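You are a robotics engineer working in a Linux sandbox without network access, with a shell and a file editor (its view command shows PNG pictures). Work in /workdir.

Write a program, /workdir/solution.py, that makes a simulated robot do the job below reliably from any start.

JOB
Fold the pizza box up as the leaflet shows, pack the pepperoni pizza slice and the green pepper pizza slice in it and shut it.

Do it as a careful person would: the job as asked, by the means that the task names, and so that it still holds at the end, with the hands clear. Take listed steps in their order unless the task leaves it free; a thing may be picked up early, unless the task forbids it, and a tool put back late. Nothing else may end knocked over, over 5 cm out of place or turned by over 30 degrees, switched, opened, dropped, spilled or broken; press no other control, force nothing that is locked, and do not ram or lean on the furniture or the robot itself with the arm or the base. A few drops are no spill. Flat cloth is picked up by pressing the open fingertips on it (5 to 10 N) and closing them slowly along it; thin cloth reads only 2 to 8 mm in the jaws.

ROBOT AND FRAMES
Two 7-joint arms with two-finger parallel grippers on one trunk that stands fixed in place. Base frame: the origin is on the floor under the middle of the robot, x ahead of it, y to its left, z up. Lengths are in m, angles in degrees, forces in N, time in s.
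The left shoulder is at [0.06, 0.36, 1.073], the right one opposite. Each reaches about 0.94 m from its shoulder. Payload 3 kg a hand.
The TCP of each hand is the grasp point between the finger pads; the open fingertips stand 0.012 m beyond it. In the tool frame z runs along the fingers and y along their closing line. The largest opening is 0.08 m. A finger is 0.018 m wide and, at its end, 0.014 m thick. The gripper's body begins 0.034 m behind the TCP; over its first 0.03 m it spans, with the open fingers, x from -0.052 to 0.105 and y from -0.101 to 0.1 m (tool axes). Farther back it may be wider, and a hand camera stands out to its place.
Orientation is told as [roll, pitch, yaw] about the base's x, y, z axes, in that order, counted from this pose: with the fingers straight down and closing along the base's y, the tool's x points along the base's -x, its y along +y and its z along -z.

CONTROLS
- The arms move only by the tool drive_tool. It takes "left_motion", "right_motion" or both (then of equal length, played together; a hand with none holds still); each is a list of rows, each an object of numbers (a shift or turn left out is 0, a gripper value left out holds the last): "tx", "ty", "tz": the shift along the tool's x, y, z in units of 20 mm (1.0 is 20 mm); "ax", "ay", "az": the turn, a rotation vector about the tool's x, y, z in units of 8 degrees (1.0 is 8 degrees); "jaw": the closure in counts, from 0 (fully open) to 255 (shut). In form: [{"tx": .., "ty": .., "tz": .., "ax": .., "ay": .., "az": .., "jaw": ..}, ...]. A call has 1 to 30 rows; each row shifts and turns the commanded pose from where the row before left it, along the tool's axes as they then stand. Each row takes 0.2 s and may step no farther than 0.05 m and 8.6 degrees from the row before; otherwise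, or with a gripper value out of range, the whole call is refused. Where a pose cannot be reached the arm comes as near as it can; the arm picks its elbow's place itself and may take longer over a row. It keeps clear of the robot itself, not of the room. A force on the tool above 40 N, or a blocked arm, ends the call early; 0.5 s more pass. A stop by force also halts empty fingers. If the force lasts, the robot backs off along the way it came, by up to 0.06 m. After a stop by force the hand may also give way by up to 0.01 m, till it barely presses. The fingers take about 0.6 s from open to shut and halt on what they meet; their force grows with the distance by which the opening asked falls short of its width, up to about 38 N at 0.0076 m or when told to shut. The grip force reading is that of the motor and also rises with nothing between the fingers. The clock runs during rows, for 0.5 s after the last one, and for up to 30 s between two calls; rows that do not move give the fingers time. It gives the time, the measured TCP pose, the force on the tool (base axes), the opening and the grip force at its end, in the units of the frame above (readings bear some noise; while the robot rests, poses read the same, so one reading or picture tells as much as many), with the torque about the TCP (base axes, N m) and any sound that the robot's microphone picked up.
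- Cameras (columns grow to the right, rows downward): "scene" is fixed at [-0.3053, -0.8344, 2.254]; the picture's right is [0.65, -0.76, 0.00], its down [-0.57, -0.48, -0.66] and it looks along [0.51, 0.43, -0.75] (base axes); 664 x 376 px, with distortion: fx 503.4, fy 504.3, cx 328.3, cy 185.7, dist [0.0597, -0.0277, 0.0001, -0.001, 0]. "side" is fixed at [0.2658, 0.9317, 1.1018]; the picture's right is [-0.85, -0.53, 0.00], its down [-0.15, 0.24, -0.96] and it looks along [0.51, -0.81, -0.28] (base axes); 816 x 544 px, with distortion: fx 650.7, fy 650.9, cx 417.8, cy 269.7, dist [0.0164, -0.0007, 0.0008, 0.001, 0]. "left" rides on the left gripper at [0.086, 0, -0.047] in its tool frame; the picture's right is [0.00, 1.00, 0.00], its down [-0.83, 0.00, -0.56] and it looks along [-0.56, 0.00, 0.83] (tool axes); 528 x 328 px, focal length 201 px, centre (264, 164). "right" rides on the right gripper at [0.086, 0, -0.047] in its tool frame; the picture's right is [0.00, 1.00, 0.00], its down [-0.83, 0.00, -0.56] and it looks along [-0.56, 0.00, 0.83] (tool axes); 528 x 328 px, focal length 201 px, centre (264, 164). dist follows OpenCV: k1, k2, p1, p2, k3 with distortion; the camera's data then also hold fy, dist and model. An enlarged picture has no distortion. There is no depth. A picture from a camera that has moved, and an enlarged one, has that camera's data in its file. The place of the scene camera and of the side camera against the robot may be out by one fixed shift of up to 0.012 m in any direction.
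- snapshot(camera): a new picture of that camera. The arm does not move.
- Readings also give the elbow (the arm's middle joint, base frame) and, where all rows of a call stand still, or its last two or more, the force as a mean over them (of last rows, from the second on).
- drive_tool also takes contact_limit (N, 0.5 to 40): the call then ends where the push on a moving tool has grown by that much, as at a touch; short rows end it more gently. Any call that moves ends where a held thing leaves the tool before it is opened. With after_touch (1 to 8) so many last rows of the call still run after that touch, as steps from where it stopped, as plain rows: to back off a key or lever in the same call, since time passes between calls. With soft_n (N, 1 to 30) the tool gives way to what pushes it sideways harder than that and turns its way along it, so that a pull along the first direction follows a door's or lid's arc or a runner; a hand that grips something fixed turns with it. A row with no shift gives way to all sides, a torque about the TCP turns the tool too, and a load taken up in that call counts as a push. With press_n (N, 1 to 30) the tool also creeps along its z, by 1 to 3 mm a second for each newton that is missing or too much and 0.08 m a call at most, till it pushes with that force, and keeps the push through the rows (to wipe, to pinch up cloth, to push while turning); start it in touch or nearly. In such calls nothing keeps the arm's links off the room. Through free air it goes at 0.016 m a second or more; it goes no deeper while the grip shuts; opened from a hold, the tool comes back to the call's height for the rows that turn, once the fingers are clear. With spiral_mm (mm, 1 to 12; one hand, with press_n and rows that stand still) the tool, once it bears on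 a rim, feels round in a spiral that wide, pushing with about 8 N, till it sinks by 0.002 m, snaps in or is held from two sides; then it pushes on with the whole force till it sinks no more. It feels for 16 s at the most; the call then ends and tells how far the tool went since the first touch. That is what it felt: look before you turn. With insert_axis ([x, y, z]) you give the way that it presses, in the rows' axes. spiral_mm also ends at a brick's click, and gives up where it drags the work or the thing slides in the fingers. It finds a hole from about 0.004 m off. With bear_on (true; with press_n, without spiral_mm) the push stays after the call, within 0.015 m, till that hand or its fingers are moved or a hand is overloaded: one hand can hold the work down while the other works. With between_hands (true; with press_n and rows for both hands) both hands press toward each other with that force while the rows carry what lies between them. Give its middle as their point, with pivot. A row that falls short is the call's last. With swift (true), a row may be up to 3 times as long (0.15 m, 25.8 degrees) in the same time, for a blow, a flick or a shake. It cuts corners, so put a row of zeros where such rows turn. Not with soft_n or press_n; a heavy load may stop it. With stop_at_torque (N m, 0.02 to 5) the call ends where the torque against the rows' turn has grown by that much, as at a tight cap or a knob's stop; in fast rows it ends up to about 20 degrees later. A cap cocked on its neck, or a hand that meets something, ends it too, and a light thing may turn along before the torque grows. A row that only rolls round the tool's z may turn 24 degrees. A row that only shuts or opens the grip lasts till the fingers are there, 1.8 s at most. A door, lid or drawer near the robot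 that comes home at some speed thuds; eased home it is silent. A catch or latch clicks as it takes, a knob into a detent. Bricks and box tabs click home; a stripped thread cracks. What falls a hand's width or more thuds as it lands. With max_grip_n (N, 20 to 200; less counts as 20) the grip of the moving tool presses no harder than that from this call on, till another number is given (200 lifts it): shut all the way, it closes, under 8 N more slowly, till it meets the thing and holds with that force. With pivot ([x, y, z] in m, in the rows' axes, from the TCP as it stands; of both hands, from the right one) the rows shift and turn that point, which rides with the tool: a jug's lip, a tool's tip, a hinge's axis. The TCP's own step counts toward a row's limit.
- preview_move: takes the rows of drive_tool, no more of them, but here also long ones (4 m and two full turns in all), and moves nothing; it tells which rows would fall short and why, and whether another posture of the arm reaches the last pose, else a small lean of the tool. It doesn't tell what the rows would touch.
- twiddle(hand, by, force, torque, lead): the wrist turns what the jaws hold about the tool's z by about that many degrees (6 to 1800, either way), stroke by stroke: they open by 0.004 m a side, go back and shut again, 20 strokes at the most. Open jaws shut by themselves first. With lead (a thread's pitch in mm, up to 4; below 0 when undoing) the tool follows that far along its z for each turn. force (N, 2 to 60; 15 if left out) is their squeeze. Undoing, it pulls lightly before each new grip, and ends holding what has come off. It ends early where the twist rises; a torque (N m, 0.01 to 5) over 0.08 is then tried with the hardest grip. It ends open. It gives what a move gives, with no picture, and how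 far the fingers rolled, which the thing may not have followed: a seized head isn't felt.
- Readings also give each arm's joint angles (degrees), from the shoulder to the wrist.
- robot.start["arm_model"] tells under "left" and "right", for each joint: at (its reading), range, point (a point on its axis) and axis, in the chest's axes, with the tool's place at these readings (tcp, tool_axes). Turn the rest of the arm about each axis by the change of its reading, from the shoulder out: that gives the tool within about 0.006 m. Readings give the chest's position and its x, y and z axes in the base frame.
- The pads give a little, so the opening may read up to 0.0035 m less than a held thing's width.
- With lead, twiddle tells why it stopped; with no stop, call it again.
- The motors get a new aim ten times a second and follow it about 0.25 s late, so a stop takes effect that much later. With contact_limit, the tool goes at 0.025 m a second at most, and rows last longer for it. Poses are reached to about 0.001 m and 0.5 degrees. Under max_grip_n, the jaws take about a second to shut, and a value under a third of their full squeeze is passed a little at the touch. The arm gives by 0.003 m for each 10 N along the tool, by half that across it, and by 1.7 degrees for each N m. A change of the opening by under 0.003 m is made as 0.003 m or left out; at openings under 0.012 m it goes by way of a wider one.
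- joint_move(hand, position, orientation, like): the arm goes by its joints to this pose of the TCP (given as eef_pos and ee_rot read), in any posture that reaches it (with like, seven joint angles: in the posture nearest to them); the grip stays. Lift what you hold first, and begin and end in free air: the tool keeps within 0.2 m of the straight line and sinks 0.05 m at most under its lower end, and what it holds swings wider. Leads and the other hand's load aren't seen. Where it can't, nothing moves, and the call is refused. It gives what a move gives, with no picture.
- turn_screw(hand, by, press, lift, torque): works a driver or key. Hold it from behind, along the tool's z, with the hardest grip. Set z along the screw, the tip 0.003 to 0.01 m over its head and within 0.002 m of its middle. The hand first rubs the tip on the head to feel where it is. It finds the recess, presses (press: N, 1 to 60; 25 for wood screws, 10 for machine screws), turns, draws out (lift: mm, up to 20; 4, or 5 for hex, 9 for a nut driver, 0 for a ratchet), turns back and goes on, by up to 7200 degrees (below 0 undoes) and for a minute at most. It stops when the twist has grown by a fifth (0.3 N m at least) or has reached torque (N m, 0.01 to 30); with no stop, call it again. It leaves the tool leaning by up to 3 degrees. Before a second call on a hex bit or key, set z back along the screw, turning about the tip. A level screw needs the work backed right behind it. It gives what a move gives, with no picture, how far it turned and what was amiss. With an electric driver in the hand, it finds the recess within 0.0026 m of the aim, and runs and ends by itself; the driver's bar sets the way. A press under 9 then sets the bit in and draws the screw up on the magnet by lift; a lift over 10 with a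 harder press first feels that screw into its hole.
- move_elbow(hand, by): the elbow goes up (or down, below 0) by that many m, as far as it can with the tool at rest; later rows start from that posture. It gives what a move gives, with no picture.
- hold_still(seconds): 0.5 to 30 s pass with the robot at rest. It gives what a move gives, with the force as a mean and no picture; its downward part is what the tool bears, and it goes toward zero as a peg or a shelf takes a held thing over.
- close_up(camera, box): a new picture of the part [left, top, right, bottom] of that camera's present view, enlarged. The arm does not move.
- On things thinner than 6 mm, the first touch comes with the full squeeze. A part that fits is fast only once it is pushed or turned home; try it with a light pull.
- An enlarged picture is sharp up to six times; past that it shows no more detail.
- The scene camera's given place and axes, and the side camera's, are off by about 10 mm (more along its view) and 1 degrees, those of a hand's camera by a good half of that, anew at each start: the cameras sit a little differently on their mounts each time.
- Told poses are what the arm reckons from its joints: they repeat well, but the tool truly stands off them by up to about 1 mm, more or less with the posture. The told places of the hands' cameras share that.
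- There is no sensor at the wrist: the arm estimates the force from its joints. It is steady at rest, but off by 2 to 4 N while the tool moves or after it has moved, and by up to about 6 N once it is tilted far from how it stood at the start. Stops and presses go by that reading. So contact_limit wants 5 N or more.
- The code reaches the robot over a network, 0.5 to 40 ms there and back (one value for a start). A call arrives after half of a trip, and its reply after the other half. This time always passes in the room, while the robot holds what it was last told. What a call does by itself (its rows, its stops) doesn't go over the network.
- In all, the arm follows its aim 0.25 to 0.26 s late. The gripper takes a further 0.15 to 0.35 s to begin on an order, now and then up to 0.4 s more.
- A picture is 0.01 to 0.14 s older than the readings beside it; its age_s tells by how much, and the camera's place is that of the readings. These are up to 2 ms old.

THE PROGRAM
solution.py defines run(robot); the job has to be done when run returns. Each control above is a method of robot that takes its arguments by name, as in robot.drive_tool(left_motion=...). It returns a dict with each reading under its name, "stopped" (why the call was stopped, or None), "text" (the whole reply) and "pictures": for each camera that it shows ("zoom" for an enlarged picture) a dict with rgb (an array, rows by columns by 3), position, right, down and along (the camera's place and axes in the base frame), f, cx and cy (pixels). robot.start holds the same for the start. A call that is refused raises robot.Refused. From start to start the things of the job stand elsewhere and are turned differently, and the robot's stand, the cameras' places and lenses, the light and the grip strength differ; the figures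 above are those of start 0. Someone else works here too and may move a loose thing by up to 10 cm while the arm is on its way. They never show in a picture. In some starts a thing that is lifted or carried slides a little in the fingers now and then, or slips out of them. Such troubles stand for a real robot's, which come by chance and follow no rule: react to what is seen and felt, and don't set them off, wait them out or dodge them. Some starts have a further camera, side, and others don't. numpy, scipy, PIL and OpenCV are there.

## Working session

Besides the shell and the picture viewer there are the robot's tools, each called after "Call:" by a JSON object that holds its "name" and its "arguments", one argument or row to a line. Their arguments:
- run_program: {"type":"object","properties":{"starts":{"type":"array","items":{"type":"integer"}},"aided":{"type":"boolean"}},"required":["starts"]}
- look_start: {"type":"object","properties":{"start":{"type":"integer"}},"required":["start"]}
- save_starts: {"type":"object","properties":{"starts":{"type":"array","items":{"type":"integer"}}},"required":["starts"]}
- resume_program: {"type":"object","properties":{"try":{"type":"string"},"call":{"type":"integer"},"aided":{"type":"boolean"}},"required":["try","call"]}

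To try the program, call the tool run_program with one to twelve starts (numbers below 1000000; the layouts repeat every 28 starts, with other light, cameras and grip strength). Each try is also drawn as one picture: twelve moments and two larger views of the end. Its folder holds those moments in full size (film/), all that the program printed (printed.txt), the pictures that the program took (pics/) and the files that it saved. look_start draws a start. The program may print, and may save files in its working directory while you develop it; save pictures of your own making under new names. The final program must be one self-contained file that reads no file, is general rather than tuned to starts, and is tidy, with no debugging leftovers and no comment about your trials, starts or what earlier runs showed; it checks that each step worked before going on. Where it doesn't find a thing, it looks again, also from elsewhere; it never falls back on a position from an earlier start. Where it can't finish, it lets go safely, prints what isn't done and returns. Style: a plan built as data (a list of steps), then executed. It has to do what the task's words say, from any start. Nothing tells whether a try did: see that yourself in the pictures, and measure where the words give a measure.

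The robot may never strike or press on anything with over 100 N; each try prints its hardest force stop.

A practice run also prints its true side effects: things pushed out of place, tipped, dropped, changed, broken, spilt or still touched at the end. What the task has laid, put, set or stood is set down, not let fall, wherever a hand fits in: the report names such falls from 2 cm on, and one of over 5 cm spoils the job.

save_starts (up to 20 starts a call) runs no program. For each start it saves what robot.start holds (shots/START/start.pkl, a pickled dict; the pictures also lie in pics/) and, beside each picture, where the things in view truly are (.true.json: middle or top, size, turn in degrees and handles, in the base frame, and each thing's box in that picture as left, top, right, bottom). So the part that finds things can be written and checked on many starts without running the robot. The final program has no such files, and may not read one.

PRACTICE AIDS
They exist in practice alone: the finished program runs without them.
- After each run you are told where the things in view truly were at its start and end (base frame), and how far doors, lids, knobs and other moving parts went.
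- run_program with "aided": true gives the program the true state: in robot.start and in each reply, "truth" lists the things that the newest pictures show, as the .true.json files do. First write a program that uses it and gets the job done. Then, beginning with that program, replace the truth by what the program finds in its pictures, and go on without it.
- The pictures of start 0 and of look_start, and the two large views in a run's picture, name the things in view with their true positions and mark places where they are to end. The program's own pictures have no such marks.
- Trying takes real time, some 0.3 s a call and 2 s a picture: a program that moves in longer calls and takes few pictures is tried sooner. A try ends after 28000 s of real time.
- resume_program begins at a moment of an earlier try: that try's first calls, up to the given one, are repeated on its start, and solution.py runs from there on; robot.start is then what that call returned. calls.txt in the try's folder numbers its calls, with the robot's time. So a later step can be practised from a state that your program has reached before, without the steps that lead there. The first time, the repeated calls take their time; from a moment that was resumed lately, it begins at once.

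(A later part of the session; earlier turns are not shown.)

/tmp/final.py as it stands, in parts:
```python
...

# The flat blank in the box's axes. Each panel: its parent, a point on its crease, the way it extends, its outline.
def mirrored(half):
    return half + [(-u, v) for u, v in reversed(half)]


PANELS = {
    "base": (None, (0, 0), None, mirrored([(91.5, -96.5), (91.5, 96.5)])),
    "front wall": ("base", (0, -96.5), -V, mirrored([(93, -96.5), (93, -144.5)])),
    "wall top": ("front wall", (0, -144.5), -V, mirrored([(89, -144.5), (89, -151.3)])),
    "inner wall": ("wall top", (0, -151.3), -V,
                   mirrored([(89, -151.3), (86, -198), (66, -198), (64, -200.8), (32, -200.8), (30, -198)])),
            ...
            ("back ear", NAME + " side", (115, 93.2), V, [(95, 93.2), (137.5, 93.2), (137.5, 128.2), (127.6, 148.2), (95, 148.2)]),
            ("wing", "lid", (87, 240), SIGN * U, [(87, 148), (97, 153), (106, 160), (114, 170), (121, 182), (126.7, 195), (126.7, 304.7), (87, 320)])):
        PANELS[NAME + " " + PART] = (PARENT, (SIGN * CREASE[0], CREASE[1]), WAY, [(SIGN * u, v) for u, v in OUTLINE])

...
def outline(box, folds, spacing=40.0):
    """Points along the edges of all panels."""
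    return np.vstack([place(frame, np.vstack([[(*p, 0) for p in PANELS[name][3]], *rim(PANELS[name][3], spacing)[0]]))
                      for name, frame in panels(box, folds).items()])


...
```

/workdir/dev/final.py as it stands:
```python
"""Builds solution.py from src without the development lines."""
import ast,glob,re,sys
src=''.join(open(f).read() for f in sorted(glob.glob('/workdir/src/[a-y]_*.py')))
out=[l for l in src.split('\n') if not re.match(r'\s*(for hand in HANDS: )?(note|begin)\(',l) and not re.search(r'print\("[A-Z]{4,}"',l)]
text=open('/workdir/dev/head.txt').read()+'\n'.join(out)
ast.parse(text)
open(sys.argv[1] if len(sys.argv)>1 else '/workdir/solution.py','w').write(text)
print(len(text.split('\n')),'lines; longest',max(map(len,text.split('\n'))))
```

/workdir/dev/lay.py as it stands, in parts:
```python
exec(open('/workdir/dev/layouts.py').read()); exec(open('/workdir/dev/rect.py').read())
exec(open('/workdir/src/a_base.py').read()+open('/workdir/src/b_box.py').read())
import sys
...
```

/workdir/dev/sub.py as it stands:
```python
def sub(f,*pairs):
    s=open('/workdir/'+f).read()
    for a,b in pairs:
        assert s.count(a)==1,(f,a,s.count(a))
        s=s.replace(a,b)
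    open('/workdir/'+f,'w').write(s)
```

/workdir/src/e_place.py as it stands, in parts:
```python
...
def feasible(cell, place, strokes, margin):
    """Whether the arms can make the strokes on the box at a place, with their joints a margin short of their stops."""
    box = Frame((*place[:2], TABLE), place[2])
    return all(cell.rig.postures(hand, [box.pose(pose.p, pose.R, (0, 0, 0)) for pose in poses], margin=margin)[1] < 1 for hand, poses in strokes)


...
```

```bash
cd /workdir && cat src/e_place.py src/e_side.py
```

```text
SIDES = {-1: "left", 1: "right"}
UPRIGHT = 74.0


class Pinch:
    """A hold on a standing side by its faces."""

    def __init__(self, hand, s, v, yaw, lean):
        self.hand, self.s, self.v, self.yaw, self.lean, self.angle = hand, s, v, yaw, lean, 90.0

    def pose(self, box, gap=None):
        at = (self.s * (91.5 + 26 * cos(self.angle)), self.v, 1.5 + 26 * sin(self.angle))
        return box.pose(at, grip(self.yaw, (U, self.lean), (V, self.s * (90 - self.angle))), gap=gap)

    def stroke(self):
        return self.hand, [self.pose(LOCAL)]

    def eye(self, cell):
        """A place over the tray's middle, from which neither side is seen edge on."""
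        return cell.within(self.hand, cell.box.pose((0, self.v, 150), grip(self.yaw), gap=40))

    def look(self, cell, loose=None, shapes=()):
        cell.rig.move(self.hand, self.eye(cell))
        cell.look(self.hand, loose, shapes)

    def take(self, cell, then=()):
        rig = cell.rig
        cell.travel(self.hand, self.eye(cell), [self.pose(box) for box in (cell.box, *then)])
        cell.look(self.hand)
        self.angle = min(cell.angle(SIDES[self.s] + " side"), 90)
        above = self.pose(cell.box).shifted(60 * Z)
        rig.play({self.hand: rig.line(self.hand, [above], 30) + [above] + above.towards(self.pose(cell.box), 12, 8)})
        rig.jaws(self.hand, 0, 6)
        cell.hold = self
        self.check(cell)

    def check(self, cell):
        if not 0.8 < cell.rig.gap(self.hand) < 6:
            raise Trouble("the jaws do not hold the %s side" % SIDES[self.s])

    def press(self, cell, force):
        cell.rig.move(self.hand, self.pose(cell.box).shifted(cell.rig.give(self.hand, -force * Z)), step=2)

    def carry(self, cell, boxes):
        for k in range(0, len(boxes), 8):
            cell.rig.move(self.hand, *(self.pose(box).shifted(0.5 * Z) for box in boxes[k:k + 8]), step=12, angle=4, carrying=True)
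            cell.box = boxes[k:k + 8][-1]
            self.check(cell)

    def set_down(self, cell):
        rig, cell.hold = cell.rig, None
        aim, low = rig.aim[self.hand], self.pose(cell.box)
        if np.linalg.norm((aim.p - low.p)[:2]) > 25:
            low = aim.shifted(Z * (low.p - aim.p))
        if rig.gap(self.hand) > 0.8:
            rig.move(self.hand, low, step=3, angle=3)

    def release(self, cell):
        self.set_down(cell)
        cell.rig.jaws(self.hand, 30, 4)
        cell.rig.shift(self.hand, 90 * Z, step=20)


def lie(box):
    return vec(*box.origin[:2], box.yaw)


def laid(points, places):
    """Points given in the box's axes, for each of the places (x, y, yaw) where the box may lie."""
    (x, y, yaw), (u, v, z) = places.T[..., None], np.transpose(points)
    return np.dstack([x + cos(yaw) * u - sin(yaw) * v, y + sin(yaw) * u + cos(yaw) * v, TABLE + z + 0 * x])


def lack(margin, wanted, scale):
    return (np.maximum(wanted - margin, 0) / scale) ** 2


def box_strain(cell, places):
    """How badly each place suits the box: it should be clear of other things and lie on the table."""
    shape = outline(LOCAL, cell.folds)
    points = laid(shape, places)
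    borne = (shape[:, 2] < 10) & (np.abs(shape[:, 1]) < 150)
    return lack(cell.room.clearance(points).min(axis=1), 25, 7) + lack(points[:, borne, 0].min(axis=1) - cell.room.edge, 20, 10)


def hand_strain(cell, places, strokes):
    """How badly each place suits the hands' strokes on the box: they should be within reach, and clear of other things and of the table."""
    spans, corners = [], []
    for hand, poses in strokes:
        for pose in poses:
            ends = laid([pose.p, pose.p + pose.R[:, 2]], places)
            spans.append(cell.rig.arms[hand].span(ends[:, 0], ends[:, 1] - ends[:, 0]))
            corners.append(hull(pose))
    reach = lack(STRETCHED - np.max(spans, axis=0), 35, 8) + lack(np.min(spans, axis=0), CRAMPED, 12)
    bodies = np.array(corners)[:, 2:]
    sunk = laid(bodies[bodies[..., 2] < 4], places)[..., 0].max(axis=1, initial=0)
    return reach + lack(cell.room.clearance(laid(np.vstack(corners), places)).min(axis=1), 25, 7) + lack(cell.room.edge - sunk, 25, 7)


def feasible(cell, place, strokes, margin):
    """Whether the arms can make the strokes on the box at a place, with their joints a margin short of their stops."""
    box = Frame((*place[:2], TABLE), place[2])
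    return all(cell.rig.postures(hand, [box.pose(pose.p, pose.R, (0, 0, 0)) for pose in poses], margin=margin)[1] < 1 for hand, poses in strokes)


def best_place(cell, strokes, later, handy, margin):
    """The place near a handy one that best suits the box, the strokes and also later ones; None if the box lies about as well."""
    def cost(places):
        off = (places - handy) / (100, 100, 12)
        return box_strain(cell, places) + hand_strain(cell, places, strokes) + (off ** 2).sum(axis=1)

    here = lie(cell.box)
    here[2] = handy[2] + wrap(here[2] - handy[2])
    best = vec(*handy)
    for step in (vec(30, 30, 7), vec(10, 10, 2.5)):
        places = best + step * (np.indices((13, 13, 9)).reshape(3, -1).T - (6, 6, 4))
        places = places[np.argsort(cost(places) + sum(np.minimum(hand_strain(cell, places, each), 4) for each in later))]
        least, best = next(((least, place) for least in (margin + 3, 10, 6) for place in places[:40] if feasible(cell, place, strokes, least)), (6, best))
    return None if np.diff(cost(np.array([best, here])))[0] < 3.5 and feasible(cell, here, strokes, min(margin, least - 1.5)) else best


def best_slide(cell, goal):
    """A pinch and the places along a way to a goal: straight, or turning at a spot that has room for it."""
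    here, routes = lie(cell.box), []
    turns = wrap(goal[2] - here[2]) + vec(-360, 0, 360)
    for yaw in here[2] + turns[np.abs(turns) < 230]:
        end = vec(*goal[:2], yaw)
        routes.append([here, (2 * here + end) / 3, (here + 2 * end) / 3, end])
        routes += [[here, (x, y, here[2]), (x, y, yaw), end] for x in range(480, 700, 30) for y in range(40, 400, 40)]
    routes = np.array(routes)
    shares = np.linspace(0, 3, 37)
    ways = np.einsum("rkc,ks->rsc", routes, [np.interp(shares, range(4), unit) for unit in np.eye(4)])
    lengths = np.linalg.norm(np.diff(routes * (1, 1, 3), axis=1), axis=2).sum(axis=1)
    costs = box_strain(cell, ways.reshape(-1, 3)).reshape(len(ways), -1).mean(axis=1) + lengths / 400
    v = 50 if cell.angle("back wall") < 15 else -20
    choices = []
    for pinch in [Pinch(hand, s, v, yaw, 0) for hand in cell.calibrated for s in SIDES for yaw in (-90, 90) if cell.angle(SIDES[s] + " side") > 60]:
        strain = hand_strain(cell, ways.reshape(-1, 3), [pinch.stroke()]).reshape(len(ways), -1)
        total = costs + strain.mean(axis=1) + 0.2 * strain.max(axis=1) + 0.1 * pinch.s
        choices += [(total[k], pinch, ways[k]) for k in np.argsort(total)[:3]]
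    for _, pinch, way in sorted(choices, key=lambda each: each[0]):
        boxes = [Frame((x, y, TABLE), yaw) for x, y, yaw in way]
        if cell.rig.postures(pinch.hand, [pinch.pose(box) for box in boxes[::3]])[1] < 1:
            return pinch, boxes
    raise Trouble("no hand can slide the box to where it is needed")


def arrange(cell, strokes, later, handy, margin):
    """Slides the box by a standing side to where the hands can work on it, if it does not lie there."""
    goal = best_place(cell, strokes, later, handy, margin)
    if goal is None:
        return
    pinch, boxes = best_slide(cell, goal)
    print("SLIDE", lie(cell.box), "->", lie(boxes[12]), lie(boxes[24]), goal, pinch.hand, pinch.s, pinch.yaw)
    cell.park(other(pinch.hand))
    pinch.take(cell, boxes[3::3])
    if np.linalg.norm(cell.box.origin - boxes[0].origin) > 10:
        pinch.release(cell)
        raise Trouble("the box has been moved")
    pinch.carry(cell, boxes[1:])
    pinch.release(cell)
    pinch.look(cell)


HEEL = vec(-45.5, 1.8)
CREEP = 20.0  # The closing toe pushes the blank along under the heel by about this much.


class Straddle:
    """The jaws across a side's crease: the inner finger, the heel, holds the base down while the outer one, the toe, folds."""

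    def __init__(self, cell, hand, s, v, yaw):
        self.cell, self.rig, self.hand, self.s, self.v, self.yaw = cell, cell.rig, hand, s, v, yaw
        self.true, self.offset, self.last = None, 0 * Z, vec(-1.7, 80)

    def pose(self, tilt, gap=80.0, box=None):
        box = box or self.cell.box
        crease = Frame(box.point(self.s * 91.5, self.v, 0), box.yaw + 90 * (1 - self.s))
        lift = np.interp(tilt, (0, 5), (CARD - HEEL[1] - 14 * sin(min(tilt, 0)), 0))
        return crease.pose((HEEL[0], 0, HEEL[1] + lift), grip(self.yaw, (V, -tilt)), (0, np.sign(self.yaw) * (gap / 2 + 14), 12))

    def stroke(self):
        return self.hand, [self.pose(0, 80, LOCAL), self.pose(26, 17, LOCAL)]

    def eye(self):
        """A place from which the side's edge shows against the table at any angle."""
        return self.pose(0).shifted(self.cell.box.way(-60 * self.s, 0, 115), 80)

    def tips(self):
        """Where the toe's pad and the heel's outer corner are, outward from the crease and up."""
        pose, gap = self.rig.pose(self.hand), self.rig.gap(self.hand)
        tips = [self.cell.box.local(pose.p + pose.R @ vec(0, -np.sign(self.yaw) * y, 12)) for y in (gap / 2, -gap / 2 - 14)]
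        return [vec(self.s * tip[0] - 91.5, tip[2]) for tip in tips]

    def seat(self, gap, press):
        """Comes down on the base with this opening. Fully open, the toe first nudges the blank along so that it is sure to touch the edge."""
        cell, rig, hand, nudge = self.cell, self.rig, self.hand, gap >= 80
        out = cell.box.way(self.s, 0, 0)
        rig.move(hand, self.pose(-1.1).shifted(65 * Z), step=25)
        rise = rig.touch(hand, self.pose(-1.1).shifted(5 * nudge * out))
        rig.shift(hand, rig.give(hand, 6 * Z) + 2 * Z, step=2)
        true = rig.settle(hand, self.pose(-2.7).shifted(5 * nudge * out + (rise + 1.5) * Z))
        if nudge:
            rig.shift(hand, -8.5 * out, step=2)
            cell.box = Frame(cell.box.origin + out * (self.tips()[0][0] - 48), cell.box.yaw)
        else:
            rig.play({hand: [true(self.pose(-2.7, gap)).shifted((rise + 1.5) * Z, gap)] * 3})
        rig.move(hand, *(true(self.pose(-1.7, gap)).shifted(rise * Z + rig.give(hand, -each * Z)) for each in (4, press)), step=1.5)
        self.true = rig.settle(hand, Pose(rig.pose(hand).p, self.pose(-1.7).R))
        self.offset, self.last = rig.pose(hand).p - self.pose(-1.7, gap).p, vec(-1.7, gap)
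        note(cell, hand, "pressed", self.tips())

    def roll(self, steps):
        """The way over the heel through steps of tilt, expected opening and asked opening."""
        path = []
        for tilt, gap, ask in steps:
            path += [self.true(self.pose(*(self.last + (vec(tilt, gap) - self.last) * k))).shifted(self.offset, ask) for k in (0.2, 0.8, 1)]
            self.last = vec(tilt, gap)
        return path

    def go(self, steps, press):
        rig, hand = self.rig, self.hand
        self.offset = self.offset + rig.give(hand, Z * np.clip(rig.force(hand)[2] - press, -8, 8) * 0.7)
        rig.play({hand: self.roll(steps)})
        note(self.cell, hand, "%.0f %.0f %.0f" % tuple(steps[-1]), self.tips())

    def leave(self, steps):
        """Lifts the heel, which would jam as the jaws open, and lets the side spring back gently."""
        rig, hand = self.rig, self.hand
        lift = rig.pose(hand).p - rig.aim[hand].p + 3.5 * Z
        self.offset = self.offset + lift
        rig.play({hand: rig.line(hand, [rig.aim[hand].shifted(lift)], 4) + self.roll(steps)})
        note(self.cell, hand, "eased", self.tips())
        gap = max(steps[-1][2], 66)
        rig.move(hand, self.pose(15, gap).shifted(14 * Z, gap), self.pose(0).shifted(75 * Z, 80), self.eye(), step=20)


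def by_edge(angle, start, short):
    """Tilt, opening and asked opening with which the toe carries the side's edge along from the angle at which it met it."""
    edge, up = vec(48 * cos(angle), 0.8 + 48 * sin(angle)) - HEEL, np.clip(48 * sin(start) - 1, 0, 16)
    tilt = np.degrees(np.arctan2(edge[1], edge[0]) - np.arcsin(up / np.linalg.norm(edge))) - np.interp(angle - start, (0, 10), (1.1, 0))
    gap = min(np.sqrt(edge @ edge - up * up) - 14, 80)
    return tilt, gap, gap - short


def by_face(angle, short, heel=HEEL):
    """Tilt, opening and asked opening with which the toe bears on the side's outer face."""
    tilt = np.interp(angle, (30, 40, 50, 60, 75, 90, 143), (-1, 3, 7, 11, 16, 20, 26))
    face = np.outer(np.arange(0, 48.1, 0.25), (cos(angle), sin(angle))) + (1.5 * sin(angle), 1.5 - 1.5 * cos(angle)) - heel
    across, up = face @ (cos(tilt), sin(tilt)), face @ (-sin(tilt), cos(tilt))
    gap = (across - 0.4 * np.maximum(up - 17, 0))[up > -1].max() - 14
    return tilt, gap, gap - short


def lift_side(cell, jaws, name):
    """Carries a flat or low side up by its edge, so that the toe can get under it afterwards."""
    rig, start = cell.rig, cell.angle(name)
    flat, short = start < 6, 4.0
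    top, press = (38, 24) if flat else (min(start + 52, 70), 19)
    jaws.seat(80 if flat else min(by_edge(start, start, 0)[1], 76.5), press)
    for angle in [start, start + 3, *np.linspace(start + 8, top, int(top - start) // 5)]:
        jaws.go([by_edge(angle, start, short)], press)
        firm = 11 - (0.1 if flat else 0.25) * angle
        short = np.clip(short + np.clip((firm - rig.squeeze(jaws.hand)) / 4.5, -1.5, 1.8), 2, 8)
    rig.wait(7)
    cell.folds[name] = 0.5 * top
    jaws.leave([by_edge(top - 8, start, 0), by_edge(top - 16, start, -4)])


def close_side(cell, jaws, name, over=143.0, press=17):
    """Closes the jaws on a raised side till it is well past upright, and holds it there so that it springs back to upright."""
    angles = np.arange(min(cell.angle(name), 38), over + 0.1, 0.5)
    gaps = np.array([by_face(angle, 0)[1] for angle in angles])
    steps = [by_face(np.interp(-gap, -gaps, angles), 1.5) for gap in np.linspace(76, gaps[-1], 17)]
    jaws.seat(min(steps[0][1] + 2, 76.5), press)
    for k in range(0, len(steps), 2):
        jaws.go(steps[k:k + 2], press)
    jaws.go([(*steps[-1][:2], steps[-1][1] - 5.5)], press)
    cell.rig.wait(8)
    note(cell, jaws.hand, "held", jaws.tips())
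    cell.folds[name] = 0.585 * over
    jaws.leave([(tilt, gap, gap) for tilt, gap, _ in steps[-2:-9:-1]])
    cell.box = Frame(cell.box.point(-jaws.s * CREEP, 0, 0), cell.box.yaw)


def straddles(cell, yaws):
    """The ways to take a side that is not folded yet, the one that has been begun first."""
    todo = [s for s in SIDES if cell.angle(SIDES[s] + " side") < UPRIGHT]
    begun = [s for s in todo if cell.angle(SIDES[s] + " side") > 6]
    return [Straddle(cell, "left", s, -50 * np.sign(yaw), yaw) for s in begun or todo for yaw in yaws]


def side_strokes(cell):
    return [jaws.stroke() for jaws in straddles(cell, (-90,))]


def fold_side(cell):
    """Folds up the side that is easiest to get at, in as many goes as it takes."""
    yaw = min((-90, 90), key=lambda each: abs(wrap(cell.box.yaw + each + 70)))
    jaws = min(straddles(cell, (yaw,)), key=lambda each: hand_strain(cell, lie(cell.box)[None], [each.stroke()]) + each.pose(0).p[0] / 100)
    name = SIDES[jaws.s] + " side"
    cell.aside(other(jaws.hand))
    cell.travel(jaws.hand, jaws.eye(), [jaws.pose(0), jaws.pose(26, 17)])
    cell.look(jaws.hand)
    for _ in range(4):
        before = cell.angle(name)
        (lift_side if before < 24 else close_side)(cell, jaws, name)
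        cell.look(jaws.hand, {name: 8.0}, [{name: before}, {name: (before + cell.angle(name)) / 2}])
        if cell.angle(name) >= UPRIGHT:
            return
```

```bash
cd /workdir && cat src/f_tray.py src/g_lid.py
```

```text
def hold_pose(box, e):
    """A fingertip on the flat wall at the front (e = -1) or back (e = 1) end."""
    R = grip(90 - 90 * e, (U, -20 * e))
    return box.pose((0, 5 + 130 * e, CARD), R, lowest(R, 20), 20)


def ear_pose(box, s, e, angle, side=84.0):
    """The shut fingers against the outer face of an ear, and the way they push."""
    R = grip(90 + 90 * s, (U, -17 * e), (V, 7 * s))
    up, inward = vec(s * cos(side), 0, sin(side)), vec(-s * sin(side), 0, cos(side))
    along, normal = e * V * cos(angle) + inward * sin(angle), inward * cos(angle) - e * V * sin(angle)
    thickness = max(R @ vec(x, y, 0) @ normal for x in (-9, 9) for y in (-14, 14))
    at = vec(s * 91.5, e * 93.2, 1.5) + 11.5 * up + 36 * along - (1.5 + thickness) * normal
    return box.pose((*at[:2], 13 + 36 * along[2]), R, gap=0), box.way(*normal)


def ears(e):
    return [SIDES[s] + (" front ear" if e < 0 else " back ear") for s in SIDES]


def ear_shapes(e):
    return [dict(zip(ears(e), angles)) for angles in ((0, 0), (0, 85), (85, 0), (85, 85))]


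def ear_strokes(cell, e):
    hand = HANDS[e < 0]
    return [(other(hand), [hold_pose(LOCAL, -e)])] + [(hand, [ear_pose(LOCAL, s, e, angle)[0] for angle in (-20, 140)]) for s in SIDES]


def fold_ears(cell, e, over=145.0):
    """One hand holds the blank down while the other pushes the two ears at one end round past square."""
    rig, hand = cell.rig, HANDS[e < 0]
    holder = other(hand)
    cell.aside(hand)
    cell.overlook(holder, -e)
    cell.travel(holder, hold_pose(cell.box, -e).shifted(70 * Z), [hold_pose(cell.box, -e)])
    rise = rig.touch(holder, hold_pose(cell.box, -e))
    rig.move(holder, hold_pose(cell.box, -e).shifted(rise * Z + rig.give(holder, -20 * Z)), step=2)
    for s, name in zip(SIDES, ears(e)):
        if cell.angle(name) > 60:
            continue

        def at(angle, push=0.0):
            pose, way = ear_pose(cell.box, s, e, angle, cell.angle(SIDES[s] + " side"))
            return pose.shifted(rig.give(hand, push * way))

        start = min(cell.angle(name), 20) - 20
        cell.travel(hand, at(start).shifted(70 * Z), [at(over)])
        cell.look(hand)
        rig.move(hand, at(start).shifted(45 * Z), at(start), step=15)
        rig.move(hand, *(at(angle, 1.2) for angle in np.linspace(start + 8, over, 18)), step=10)
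        rig.wait(8)
        note(cell, hand, name)
        rig.move(hand, *(at(angle) for angle in np.linspace(over - 8, 66, 7)), at(66).shifted(80 * Z), step=12)
        cell.folds.update({name: 0.59 * over, SIDES[s] + " side": min(cell.angle(SIDES[s] + " side"), 80.5)})
    rig.shift(holder, rig.give(holder, 20 * Z) + 2 * Z, step=4)
    rig.shift(holder, 100 * Z)
    cell.park(holder)
    cell.overlook(hand, e, dict.fromkeys(ears(e), 2.0), ear_shapes(e)[:3])


LANE, LIFT = -50.0, 50.0
FRONT_PINCH = Pinch("left", -1, 62, -90, -25)


def front_toe(box, v, z, gap, lean):
    """The pose with the back of the finger that is nearer to the lid at a point."""
    return box.pose((LANE, v, z), grip(180, (U, lean)), (0, -gap / 2 - 14, 12), gap)


def front_pad(box, v, z, gap, lean):
    """The pose with the tip of the other finger's pad at a point."""
    return box.pose((LANE, v, z), grip(180, (U, lean)), (0, gap / 2, 12), gap)


def front_edge(box, angle, overlap, raised=0.0):
    """The back of the leaning finger against the front end's edge, when that has been swung up by an angle."""
    length = 104.3 - min(0.12 * angle, 1.5) - np.clip(0.4 * (angle - 45), 0, 12) - overlap
    under = np.interp(angle, (45, 70), (10, 0))
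    return front_toe(box, -96.5 - length * cos(angle) - 1.5 * sin(angle) + under * sin(22),
                     raised + length * sin(angle) - under * cos(22), 20, 22)


def front_strokes(cell):
    poses = [front_edge(LOCAL, 0, -25, LIFT), front_edge(LOCAL, 30, 5), front_pad(LOCAL, -118, 32, 58, 38), front_pad(LOCAL, -99, 13, 22, 0)]
    return [FRONT_PINCH.stroke(), ("right", poses)]


def front_shape(*angles):
    return dict(zip(("front wall", "wall top", "inner wall"), angles))


LOCKED = {**front_shape(90, 80, 100), **dict.fromkeys([*ears(-1), "left side", "right side"], 90)}
FRONT_SHAPES = [front_shape(0, 0, 0), front_shape(25, 0, 0), front_shape(50, 0, 0), front_shape(52, 40, 70), LOCKED]


def lift_front(cell, pinch, hand):
    """Lifts the tray, sets a finger under the edge of its flat front end and lowers the tray again, which bends that end up."""
    rig, box, raised = cell.rig, cell.box, LIFT - 5
    rig.move(pinch.hand, pinch.pose(box), pinch.pose(box).shifted(LIFT * Z), step=8, angle=3)
    rig.move(hand, front_edge(box, 0, -25, raised), front_edge(box, 0, -5, raised), step=15)
    note(cell, hand, "near")
    rig.move(hand, front_edge(box, 0, 2.5, raised), step=2)
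    note(cell, hand, "edge")
    drops = np.linspace(2.5, LIFT, 20)
    angles = np.degrees(np.arcsin(drops * raised / LIFT / 100))
    rig.play({pinch.hand: [pinch.pose(box).shifted((LIFT - drop) * Z) for drop in drops],
              hand: [front_edge(box, angle, min(2.5 + angle / 4, 5), raised * (1 - drop / LIFT)) for drop, angle in zip(drops, angles)]})
    return angles[-1]


def curl_front(cell, pinch, hand):
    """Swings the front end up and bends its inner half over toward the tray, till the jaws are astride the wall."""
    rig, box, start = cell.rig, cell.box, cell.angle("front wall")
    if cell.angle("inner wall") > 30:
        cell.travel(hand, front_pad(box, -150, 120, 70, 38), [front_pad(box, -99, 13, 22, 0)])
        pinch.press(cell, 12)
        return rig.move(hand, front_pad(box, -150, 45, 70, 38), front_pad(box, -135, 40, 70, 38), step=15)
    cell.travel(hand, front_edge(box, start, -25, LIFT + 45), [front_pad(box, -99, 13, 22, 0)])
    if start < 16:
        start = lift_front(cell, pinch, hand)
    else:
        start -= 8
        rig.move(hand, front_edge(box, start + 8, -25), front_edge(box, start, -25), front_edge(box, start, 5), step=12)
    pinch.press(cell, 12)
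    note(cell, hand, "down")
    rig.move(hand, *(front_edge(box, angle, np.interp(angle, (26, 70), (5, 0))) for angle, in between([(start,), (90,)], 4)))
    note(cell, hand, "up")
    rig.play({hand: stepped(lambda *key: front_toe(box, *key), [(-97, 93, 20, 22), (-78, 88, 40, 30), (-61, 76, 58, 38)])})
    note(cell, hand, "over")


def lock_front(cell, hand):
    """Rocks the pinched wall till its tabs click into the base: first widely, then with the palm on its top. Gives whether they did."""
    rig, before = cell.rig, cell.rig.clicks
    widely = [(-91, 23, 12), (-93, 24, 24), (-93, 22, 10), (-93, 21, 0), (-93, 17, -4)]
    palming = [(-93, 7.5, lean) for lean in (-8, 8, -8, 8, -8, 0)]

    def at(v, z, lean):
        return cell.box.pose((LANE, v, z), grip(180, (U, lean)), (0, 0, 3.5))

    for height, keys in 3 * ((22, widely), (11.5, palming)):
        rig.move(hand, at(-99 + rig.gap(hand) / 2, height, 0), step=2)
        rig.jaws(hand, 0, 6)
        for key in keys:
            rig.move(hand, at(*key), step=1, angle=2)
            note(cell, hand, key)
            if rig.clicks - before >= 2:
                break
        rig.move(hand, rig.pose(hand), step=2)
        rig.jaws(hand, rig.gap(hand) + 4.5, 4)
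        if rig.clicks - before >= 2:
            return True
    return False


def roll_front(cell):
    """Rolls the front wall's inner half over the ears and locks it."""
    rig, pinch, hand = cell.rig, FRONT_PINCH, "right"
    cell.aside(hand)
    pinch.take(cell)
    box, pinch.angle = cell.box, 90.0
    curl_front(cell, pinch, hand)
    keys = [(-118, 32, 58, 38), (-98, 38, 42, 38), (-98, 38, 42, 18), (-98, 37, 42, 0), (-98.5, 28, 38, 0), (-99, 20, 30, 0), (-99, 13, 22, 0)]
    rig.move(hand, *stepped(lambda *key: front_pad(box, *key), keys), step=10, angle=4)
    note(cell, hand, "rolled")
    locked = lock_front(cell, hand)
    rig.shift(hand, 6 * Z, step=3)
    rig.jaws(hand, 40, 4)
    rig.move(hand, front_pad(box, -125, 120, 40, 10), step=20)
    pinch.release(cell)
    if not locked:
        raise Trouble("the tabs did not click home")
    cell.folds.update(LOCKED)
    cell.park(pinch.hand)
    cell.overlook(hand, -1, {"front wall": 15.0})


NEAR_PINCH, FAR_PINCH = Pinch("right", -1, -40, 90, 20), Pinch("left", 1, -20, 90, 0)
TIP, SHUT = 98.0, 173.0
RAISED = {"back wall": 35.0, "lid": -2.0}
UNSURE_LID = {"back wall": 8.0, "lid": 3.0}


class Tipper(Pinch):
    """A pinch that stands the tray on its back end, so that the table bends the back wall's crease and spares the lid's."""

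    def tipped(self, box, angle):
        on_end, upright = (self.pose(box.turned(vec(0, 96.5, 1.5), U, -each)) for each in (angle, min(angle, 92)))
        return on_end.shifted(Z * (upright.p - on_end.p))

    def stroke(self):
        return self.hand, [self.tipped(LOCAL, angle) for angle in (0, 50, TIP)]

    def tip(self, cell, end):
        start = np.degrees(Rotation.from_matrix(cell.rig.aim[self.hand].R @ self.pose(cell.box).R.T).magnitude())
        cell.rig.move(self.hand, *(self.tipped(cell.box, angle) for angle, in between([(start,), (end,)], 3)), carrying=True)

    def set_down(self, cell):
        if cell.rig.gap(self.hand) > 0.8:
            self.tip(cell, 0)
        super().set_down(cell)


TIPPER = Tipper("left", -1, -32, -90, 15)


def lid_strokes(cell):
    return [TIPPER.stroke()]


def raise_lid(cell):
    """Creases the back wall by tipping the tray over it. When the tray comes down again, the wall lifts the lid."""
    hand = TIPPER.hand
    cell.aside(other(hand))
    TIPPER.take(cell, [cell.box.turned(vec(0, 96.5, 1.5), U, -angle) for angle in (50, TIP)])
    TIPPER.tip(cell, TIP)
    cell.rig.wait(10)
    note(cell, hand, "held")
    TIPPER.check(cell)
    cell.folds.update(RAISED)
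    TIPPER.release(cell)
    note(cell, hand, "free")
    cell.inspect(hand, UNSURE_LID, [swung(8)])


# The lid's rims: where the jaws take each, how they point, and how far it is bent to stay half folded.
RIM_GRIPS = {"flap": ((5, 349), tool(-(cos(20) * V + sin(20) * U), U), 113.0),
             "right wing": ((102, 282), tool(-(cos(80) * V + sin(80) * U), V), 100.0),
             "left wing": ((-102, 282), tool(U, V), 100.0)}


def rim_pose(box, folds, name, angle, gap=None):
    at, R, _ = RIM_GRIPS[name]
    return panel(box, name, {**folds, name: angle}).pose((*at, 1.5), R, gap=gap)


def rim_strokes(cell, name, pinch):
    over = RIM_GRIPS[name][2]
    poses = [rim_pose(LOCAL, cell.folds, name, share * over).back(off) for share, off in ((0, 45), (0.58, 60), (0.58, 0), (1, 0))]
    return [pinch.stroke(), (other(pinch.hand), poses)]


def bend_rim(cell, name, pinch):
    """One hand holds the tray while the other takes a wing or the flap by its faces and bends it past square."""
    rig, hand, over, start = cell.rig, other(pinch.hand), RIM_GRIPS[name][2], cell.angle(name)
    cell.aside(hand)
    pinch.take(cell)
    pinch.press(cell, 8)

    def at(angle, gap=None):
        return rim_pose(cell.box, cell.folds, name, angle, gap)

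    cell.travel(hand, at(start, 70).back(45), [at(over / 2), at(over)])
    rig.move(hand, at(start), step=15)
    rig.jaws(hand, 0, 7)
    note(cell, hand, "pinch")
    if not 0.8 < rig.gap(hand) < 6:
        raise Trouble("the jaws missed the %s" % name)
    rig.move(hand, *(at(angle) for angle in np.linspace(start, over, 20)))
    rig.wait(8)
    note(cell, hand, "over")
    if rig.gap(hand) < 0.8:
        raise Trouble("the %s slipped out of the jaws" % name)
    rig.move(hand, *(at(angle) for angle in np.linspace(over, 0.58 * over, 7)))
    rig.jaws(hand, 30, 4)
    rig.move(hand, rig.aim[hand].back(60), step=20)
    cell.folds[name] = 0.58 * over
    cell.park(hand)
    pinch.release(cell)
    pinch.look(cell, UNSURE_LID, [{name: start}])


def swung(angle):
    """The folds of the back wall and lid when the lid has been swung up by an angle in all."""
    wall = np.interp(angle, (0, 97, 115, 125), (0, 84, 89, 90))
    return {"back wall": wall, "lid": angle - wall}


def lid_shape(angle, wings, flap=65.5):
    return {**swung(angle), "left wing": wings, "right wing": wings, "flap": flap}


LID_SHAPES = [*(lid_shape(angle, 58.0) for angle in (45, 70, 95)), *(lid_shape(angle, 88.0) for angle in (125, 150, 170)), lid_shape(180, 88.0, 90.0)]


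def cradle(box, s, angle, rest):
    """The shut fingers against a wing's outer face, pressing it the squarer the farther the lid has swung."""
    share = np.interp(angle, (80, 112), (0, 1))
    wing, R = rest + (93 - rest) * share, turn(V, -97 * s) @ turn(U, 15) @ tool(Z, -s * U)
    normal = vec(s * sin(wing), 0, -cos(wing))
    spot = min((vec(x, y, 12) for x in (-9, 9) for y in (-14, 14)), key=lambda corner: R @ corner @ normal)
    at = vec(s * (87 + 24 * cos(wing) - 1.5 * min(1, 3 * share)), 283, 1.5 + 24 * sin(wing)) + 1.5 * normal
    return panel(box, "lid", swung(angle)).pose(at, R, spot, 0)


def tuck_strokes(cell):
    strokes = [(hand, [cradle(LOCAL, s, angle, 58).back(off) for angle, off in ((30, 40), (90, 0), (152, 15))]) for hand, s in zip(HANDS, (1, -1))]
    return strokes + [("right", [block_pose(LOCAL, 35)]), ("left", [astride(LOCAL, 62, 80, 22, 20), astride(LOCAL, 88, 60, 0, 0)])]


def tuck_wings(cell, end=152.0):
    """Both hands swing the lid over by its wings and squeeze these so that they go down inside the side walls."""
    rig, signs = cell.rig, {"left": 1, "right": -1}
    cell.inspect("left", UNSURE_LID)
    start = cell.angle(*LID) - 8

    def at(hand, angle):
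        return cradle(cell.box, signs[hand], angle, cell.folds[SIDES[signs[hand]] + " wing"])

    for hand in HANDS:
        cell.travel(hand, at(hand, start).back(40), [at(hand, 90), at(hand, end)], 30)
    rig.play({hand: rig.line(hand, [at(hand, start)], 12) for hand in HANDS})
    for stop in (80, 135, end):
        if stop > start:
            rig.play({hand: [at(hand, angle) for angle in np.arange(stop, start, -2.5)[::-1]] for hand in HANDS})
            start = stop
            for hand in HANDS: note(cell, hand, stop)
    rig.wait(5)
    cell.folds.update(swung(end), **{"left wing": 88.0, "right wing": 88.0})
    rig.play({hand: rig.line(hand, [at(hand, end).back(15)], 5) for hand in HANDS})
    rig.play({hand: rig.line(hand, [at(hand, end).back(60).shifted(160 * Z)], 25) for hand in HANDS})
    cell.park("right")
    cell.inspect("left", {"back wall": 3.0, "lid": 12.0}, LID_SHAPES[:4])


def block_pose(box, out=0.0, z=30.0):
    """The fingertips behind the back wall, so that the box cannot slide back."""
    return box.pose((0, 98 + out, z), grip(-90, (U, -28)), (-9, 0, 12), 70)


def astride(box, lid, gap, beyond, lean):
    """One finger on the lid and the other before its flap, a distance beyond the flap's crease."""
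    R = turn(U, lean) @ tool(Z, U)
    at = (0, 327.7 + beyond, gap * sin(lean))
    return panel(box, "lid", {"back wall": 90.0, "lid": lid}).pose(at, R, (0, np.sign(R[1, 1]) * gap / 2, 12), gap)


def check_flap(cell, hand):
    """Seen from the front, a flap that has stayed outside makes the box seem nearer than it does from the side."""
    box = cell.box
    cell.overlook(hand, -1)
    if box.local(cell.box.origin)[1] < -7:
        cell.box, cell.folds["flap"] = box, 45.0


def shut_lid(cell):
    """Draws the flap in with one finger, while the other presses the lid down till the flap is behind the front wall."""
    rig, hand, blocker = cell.rig, "left", "right"
    cell.inspect(hand, {"lid": 5.0})
    box, start = cell.box, min(cell.angle(*LID) - 94, 62)
    cell.aside(hand)
    cell.travel(blocker, block_pose(box, 35, 160))
    rig.move(blocker, block_pose(box, 35, 110), block_pose(box, 15))
    rig.move(blocker, block_pose(box, 0.5), step=5)
    keys = [(start, 80, 22, 20), (66, 80, 21, 20), (68, 50, -6.5, 20), (76, 50, -6.5, 20), (82, 50, -6.5, 20), (83, 60, 4, 12), (88, 60, 0, 0)]
    cell.travel(hand, astride(box, *keys[0]).shifted(110 * Z), [astride(box, *keys[-1])])
    rig.move(hand, astride(box, *keys[0]), step=15)
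    for pair in zip(keys, keys[1:]):
        rig.move(hand, *(astride(box, *key) for key in between(pair, (1.5, 5, 5, 2))), step=4)
        note(cell, hand, pair[1])
    rig.wait(5)
    cell.folds.update({"back wall": 90.0, "lid": 90.0, "flap": 90.0})
    rig.shift(hand, 12 * Z, step=4)
    rig.shift(hand, 120 * Z)
    cell.park(hand)
    rig.move(blocker, block_pose(box, 20), block_pose(box, 35, 130), step=15)
    cell.park(blocker)
    cell.inspect(hand, {"back wall": 3.0, "lid": 5.0}, LID_SHAPES[4:6])
    if cell.angle(*LID) >= SHUT:
        cell.folds.update(lid_shape(180, 88.0, 90.0))
        check_flap(cell, hand)
```

```bash
cd /workdir && python3 - <<'E'
exec(open('/workdir/dev/sub.py').read())
sub('src/b_box.py',
('''            ("wing", "lid", (87, 240), SIGN * U, [(87, 148), (97, 153), (106, 160), (114, 170), (121, 182), (126.7, 195), (126.7, 304.7), (87, 320)])):''',
'''            ("wing", "lid", (87, 240), SIGN * U,
             [(87, 148), (97, 153), (106, 160), (114, 170), (121, 182), (126.7, 195), (126.7, 304.7), (87, 320)])):'''),
('''
# The flat blank in the box's axes. Each panel: its parent, a point on its crease, the way it extends, its outline.
def mirrored(half):
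    return half + [(-u, v) for u, v in reversed(half)]


PANELS''','''

def mirrored(half):
    return half + [(-u, v) for u, v in reversed(half)]


# The flat blank in the box's axes. Each panel: its parent, a point on its crease, the way it extends, its outline.
PANELS'''))
sub('src/e_place.py',
('''        least, best = next(((least, place) for least in (margin + 3, 10, 6) for place in places[:40] if feasible(cell, place, strokes, least)), (6, best))
''','''        workable = ((least, place) for least in (margin + 3, 10, 6) for place in places[:40] if feasible(cell, place, strokes, least))
        least, best = next(workable, (6, best))
'''))
E
python3 dev/final.py && python3 dev/lint.py; cp solution.py dev/final_v2.txt; md5sum solution.py; grep -n "note(\|begin(\|slicerr\|truth" solution.py
```

```text
1884 lines; longest 150
once: ['run']
undefined: set()
unused in ear_strokes {'cell'}
unused in front_strokes {'cell'}
unused in lid_strokes {'cell'}
unused in tuck_strokes {'cell'}
['print("The %s slice slipped from the jaws." % name)', 'print("While backing off: %s." % trouble)', 'print("Could not %s: %s." % (step.words, trouble))', 'print("Not done: %s." % "; ".join(step.words for step in left) if left else "The']
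long []
f88398b3d114941a259d004bb4bb7f0e  solution.py
```

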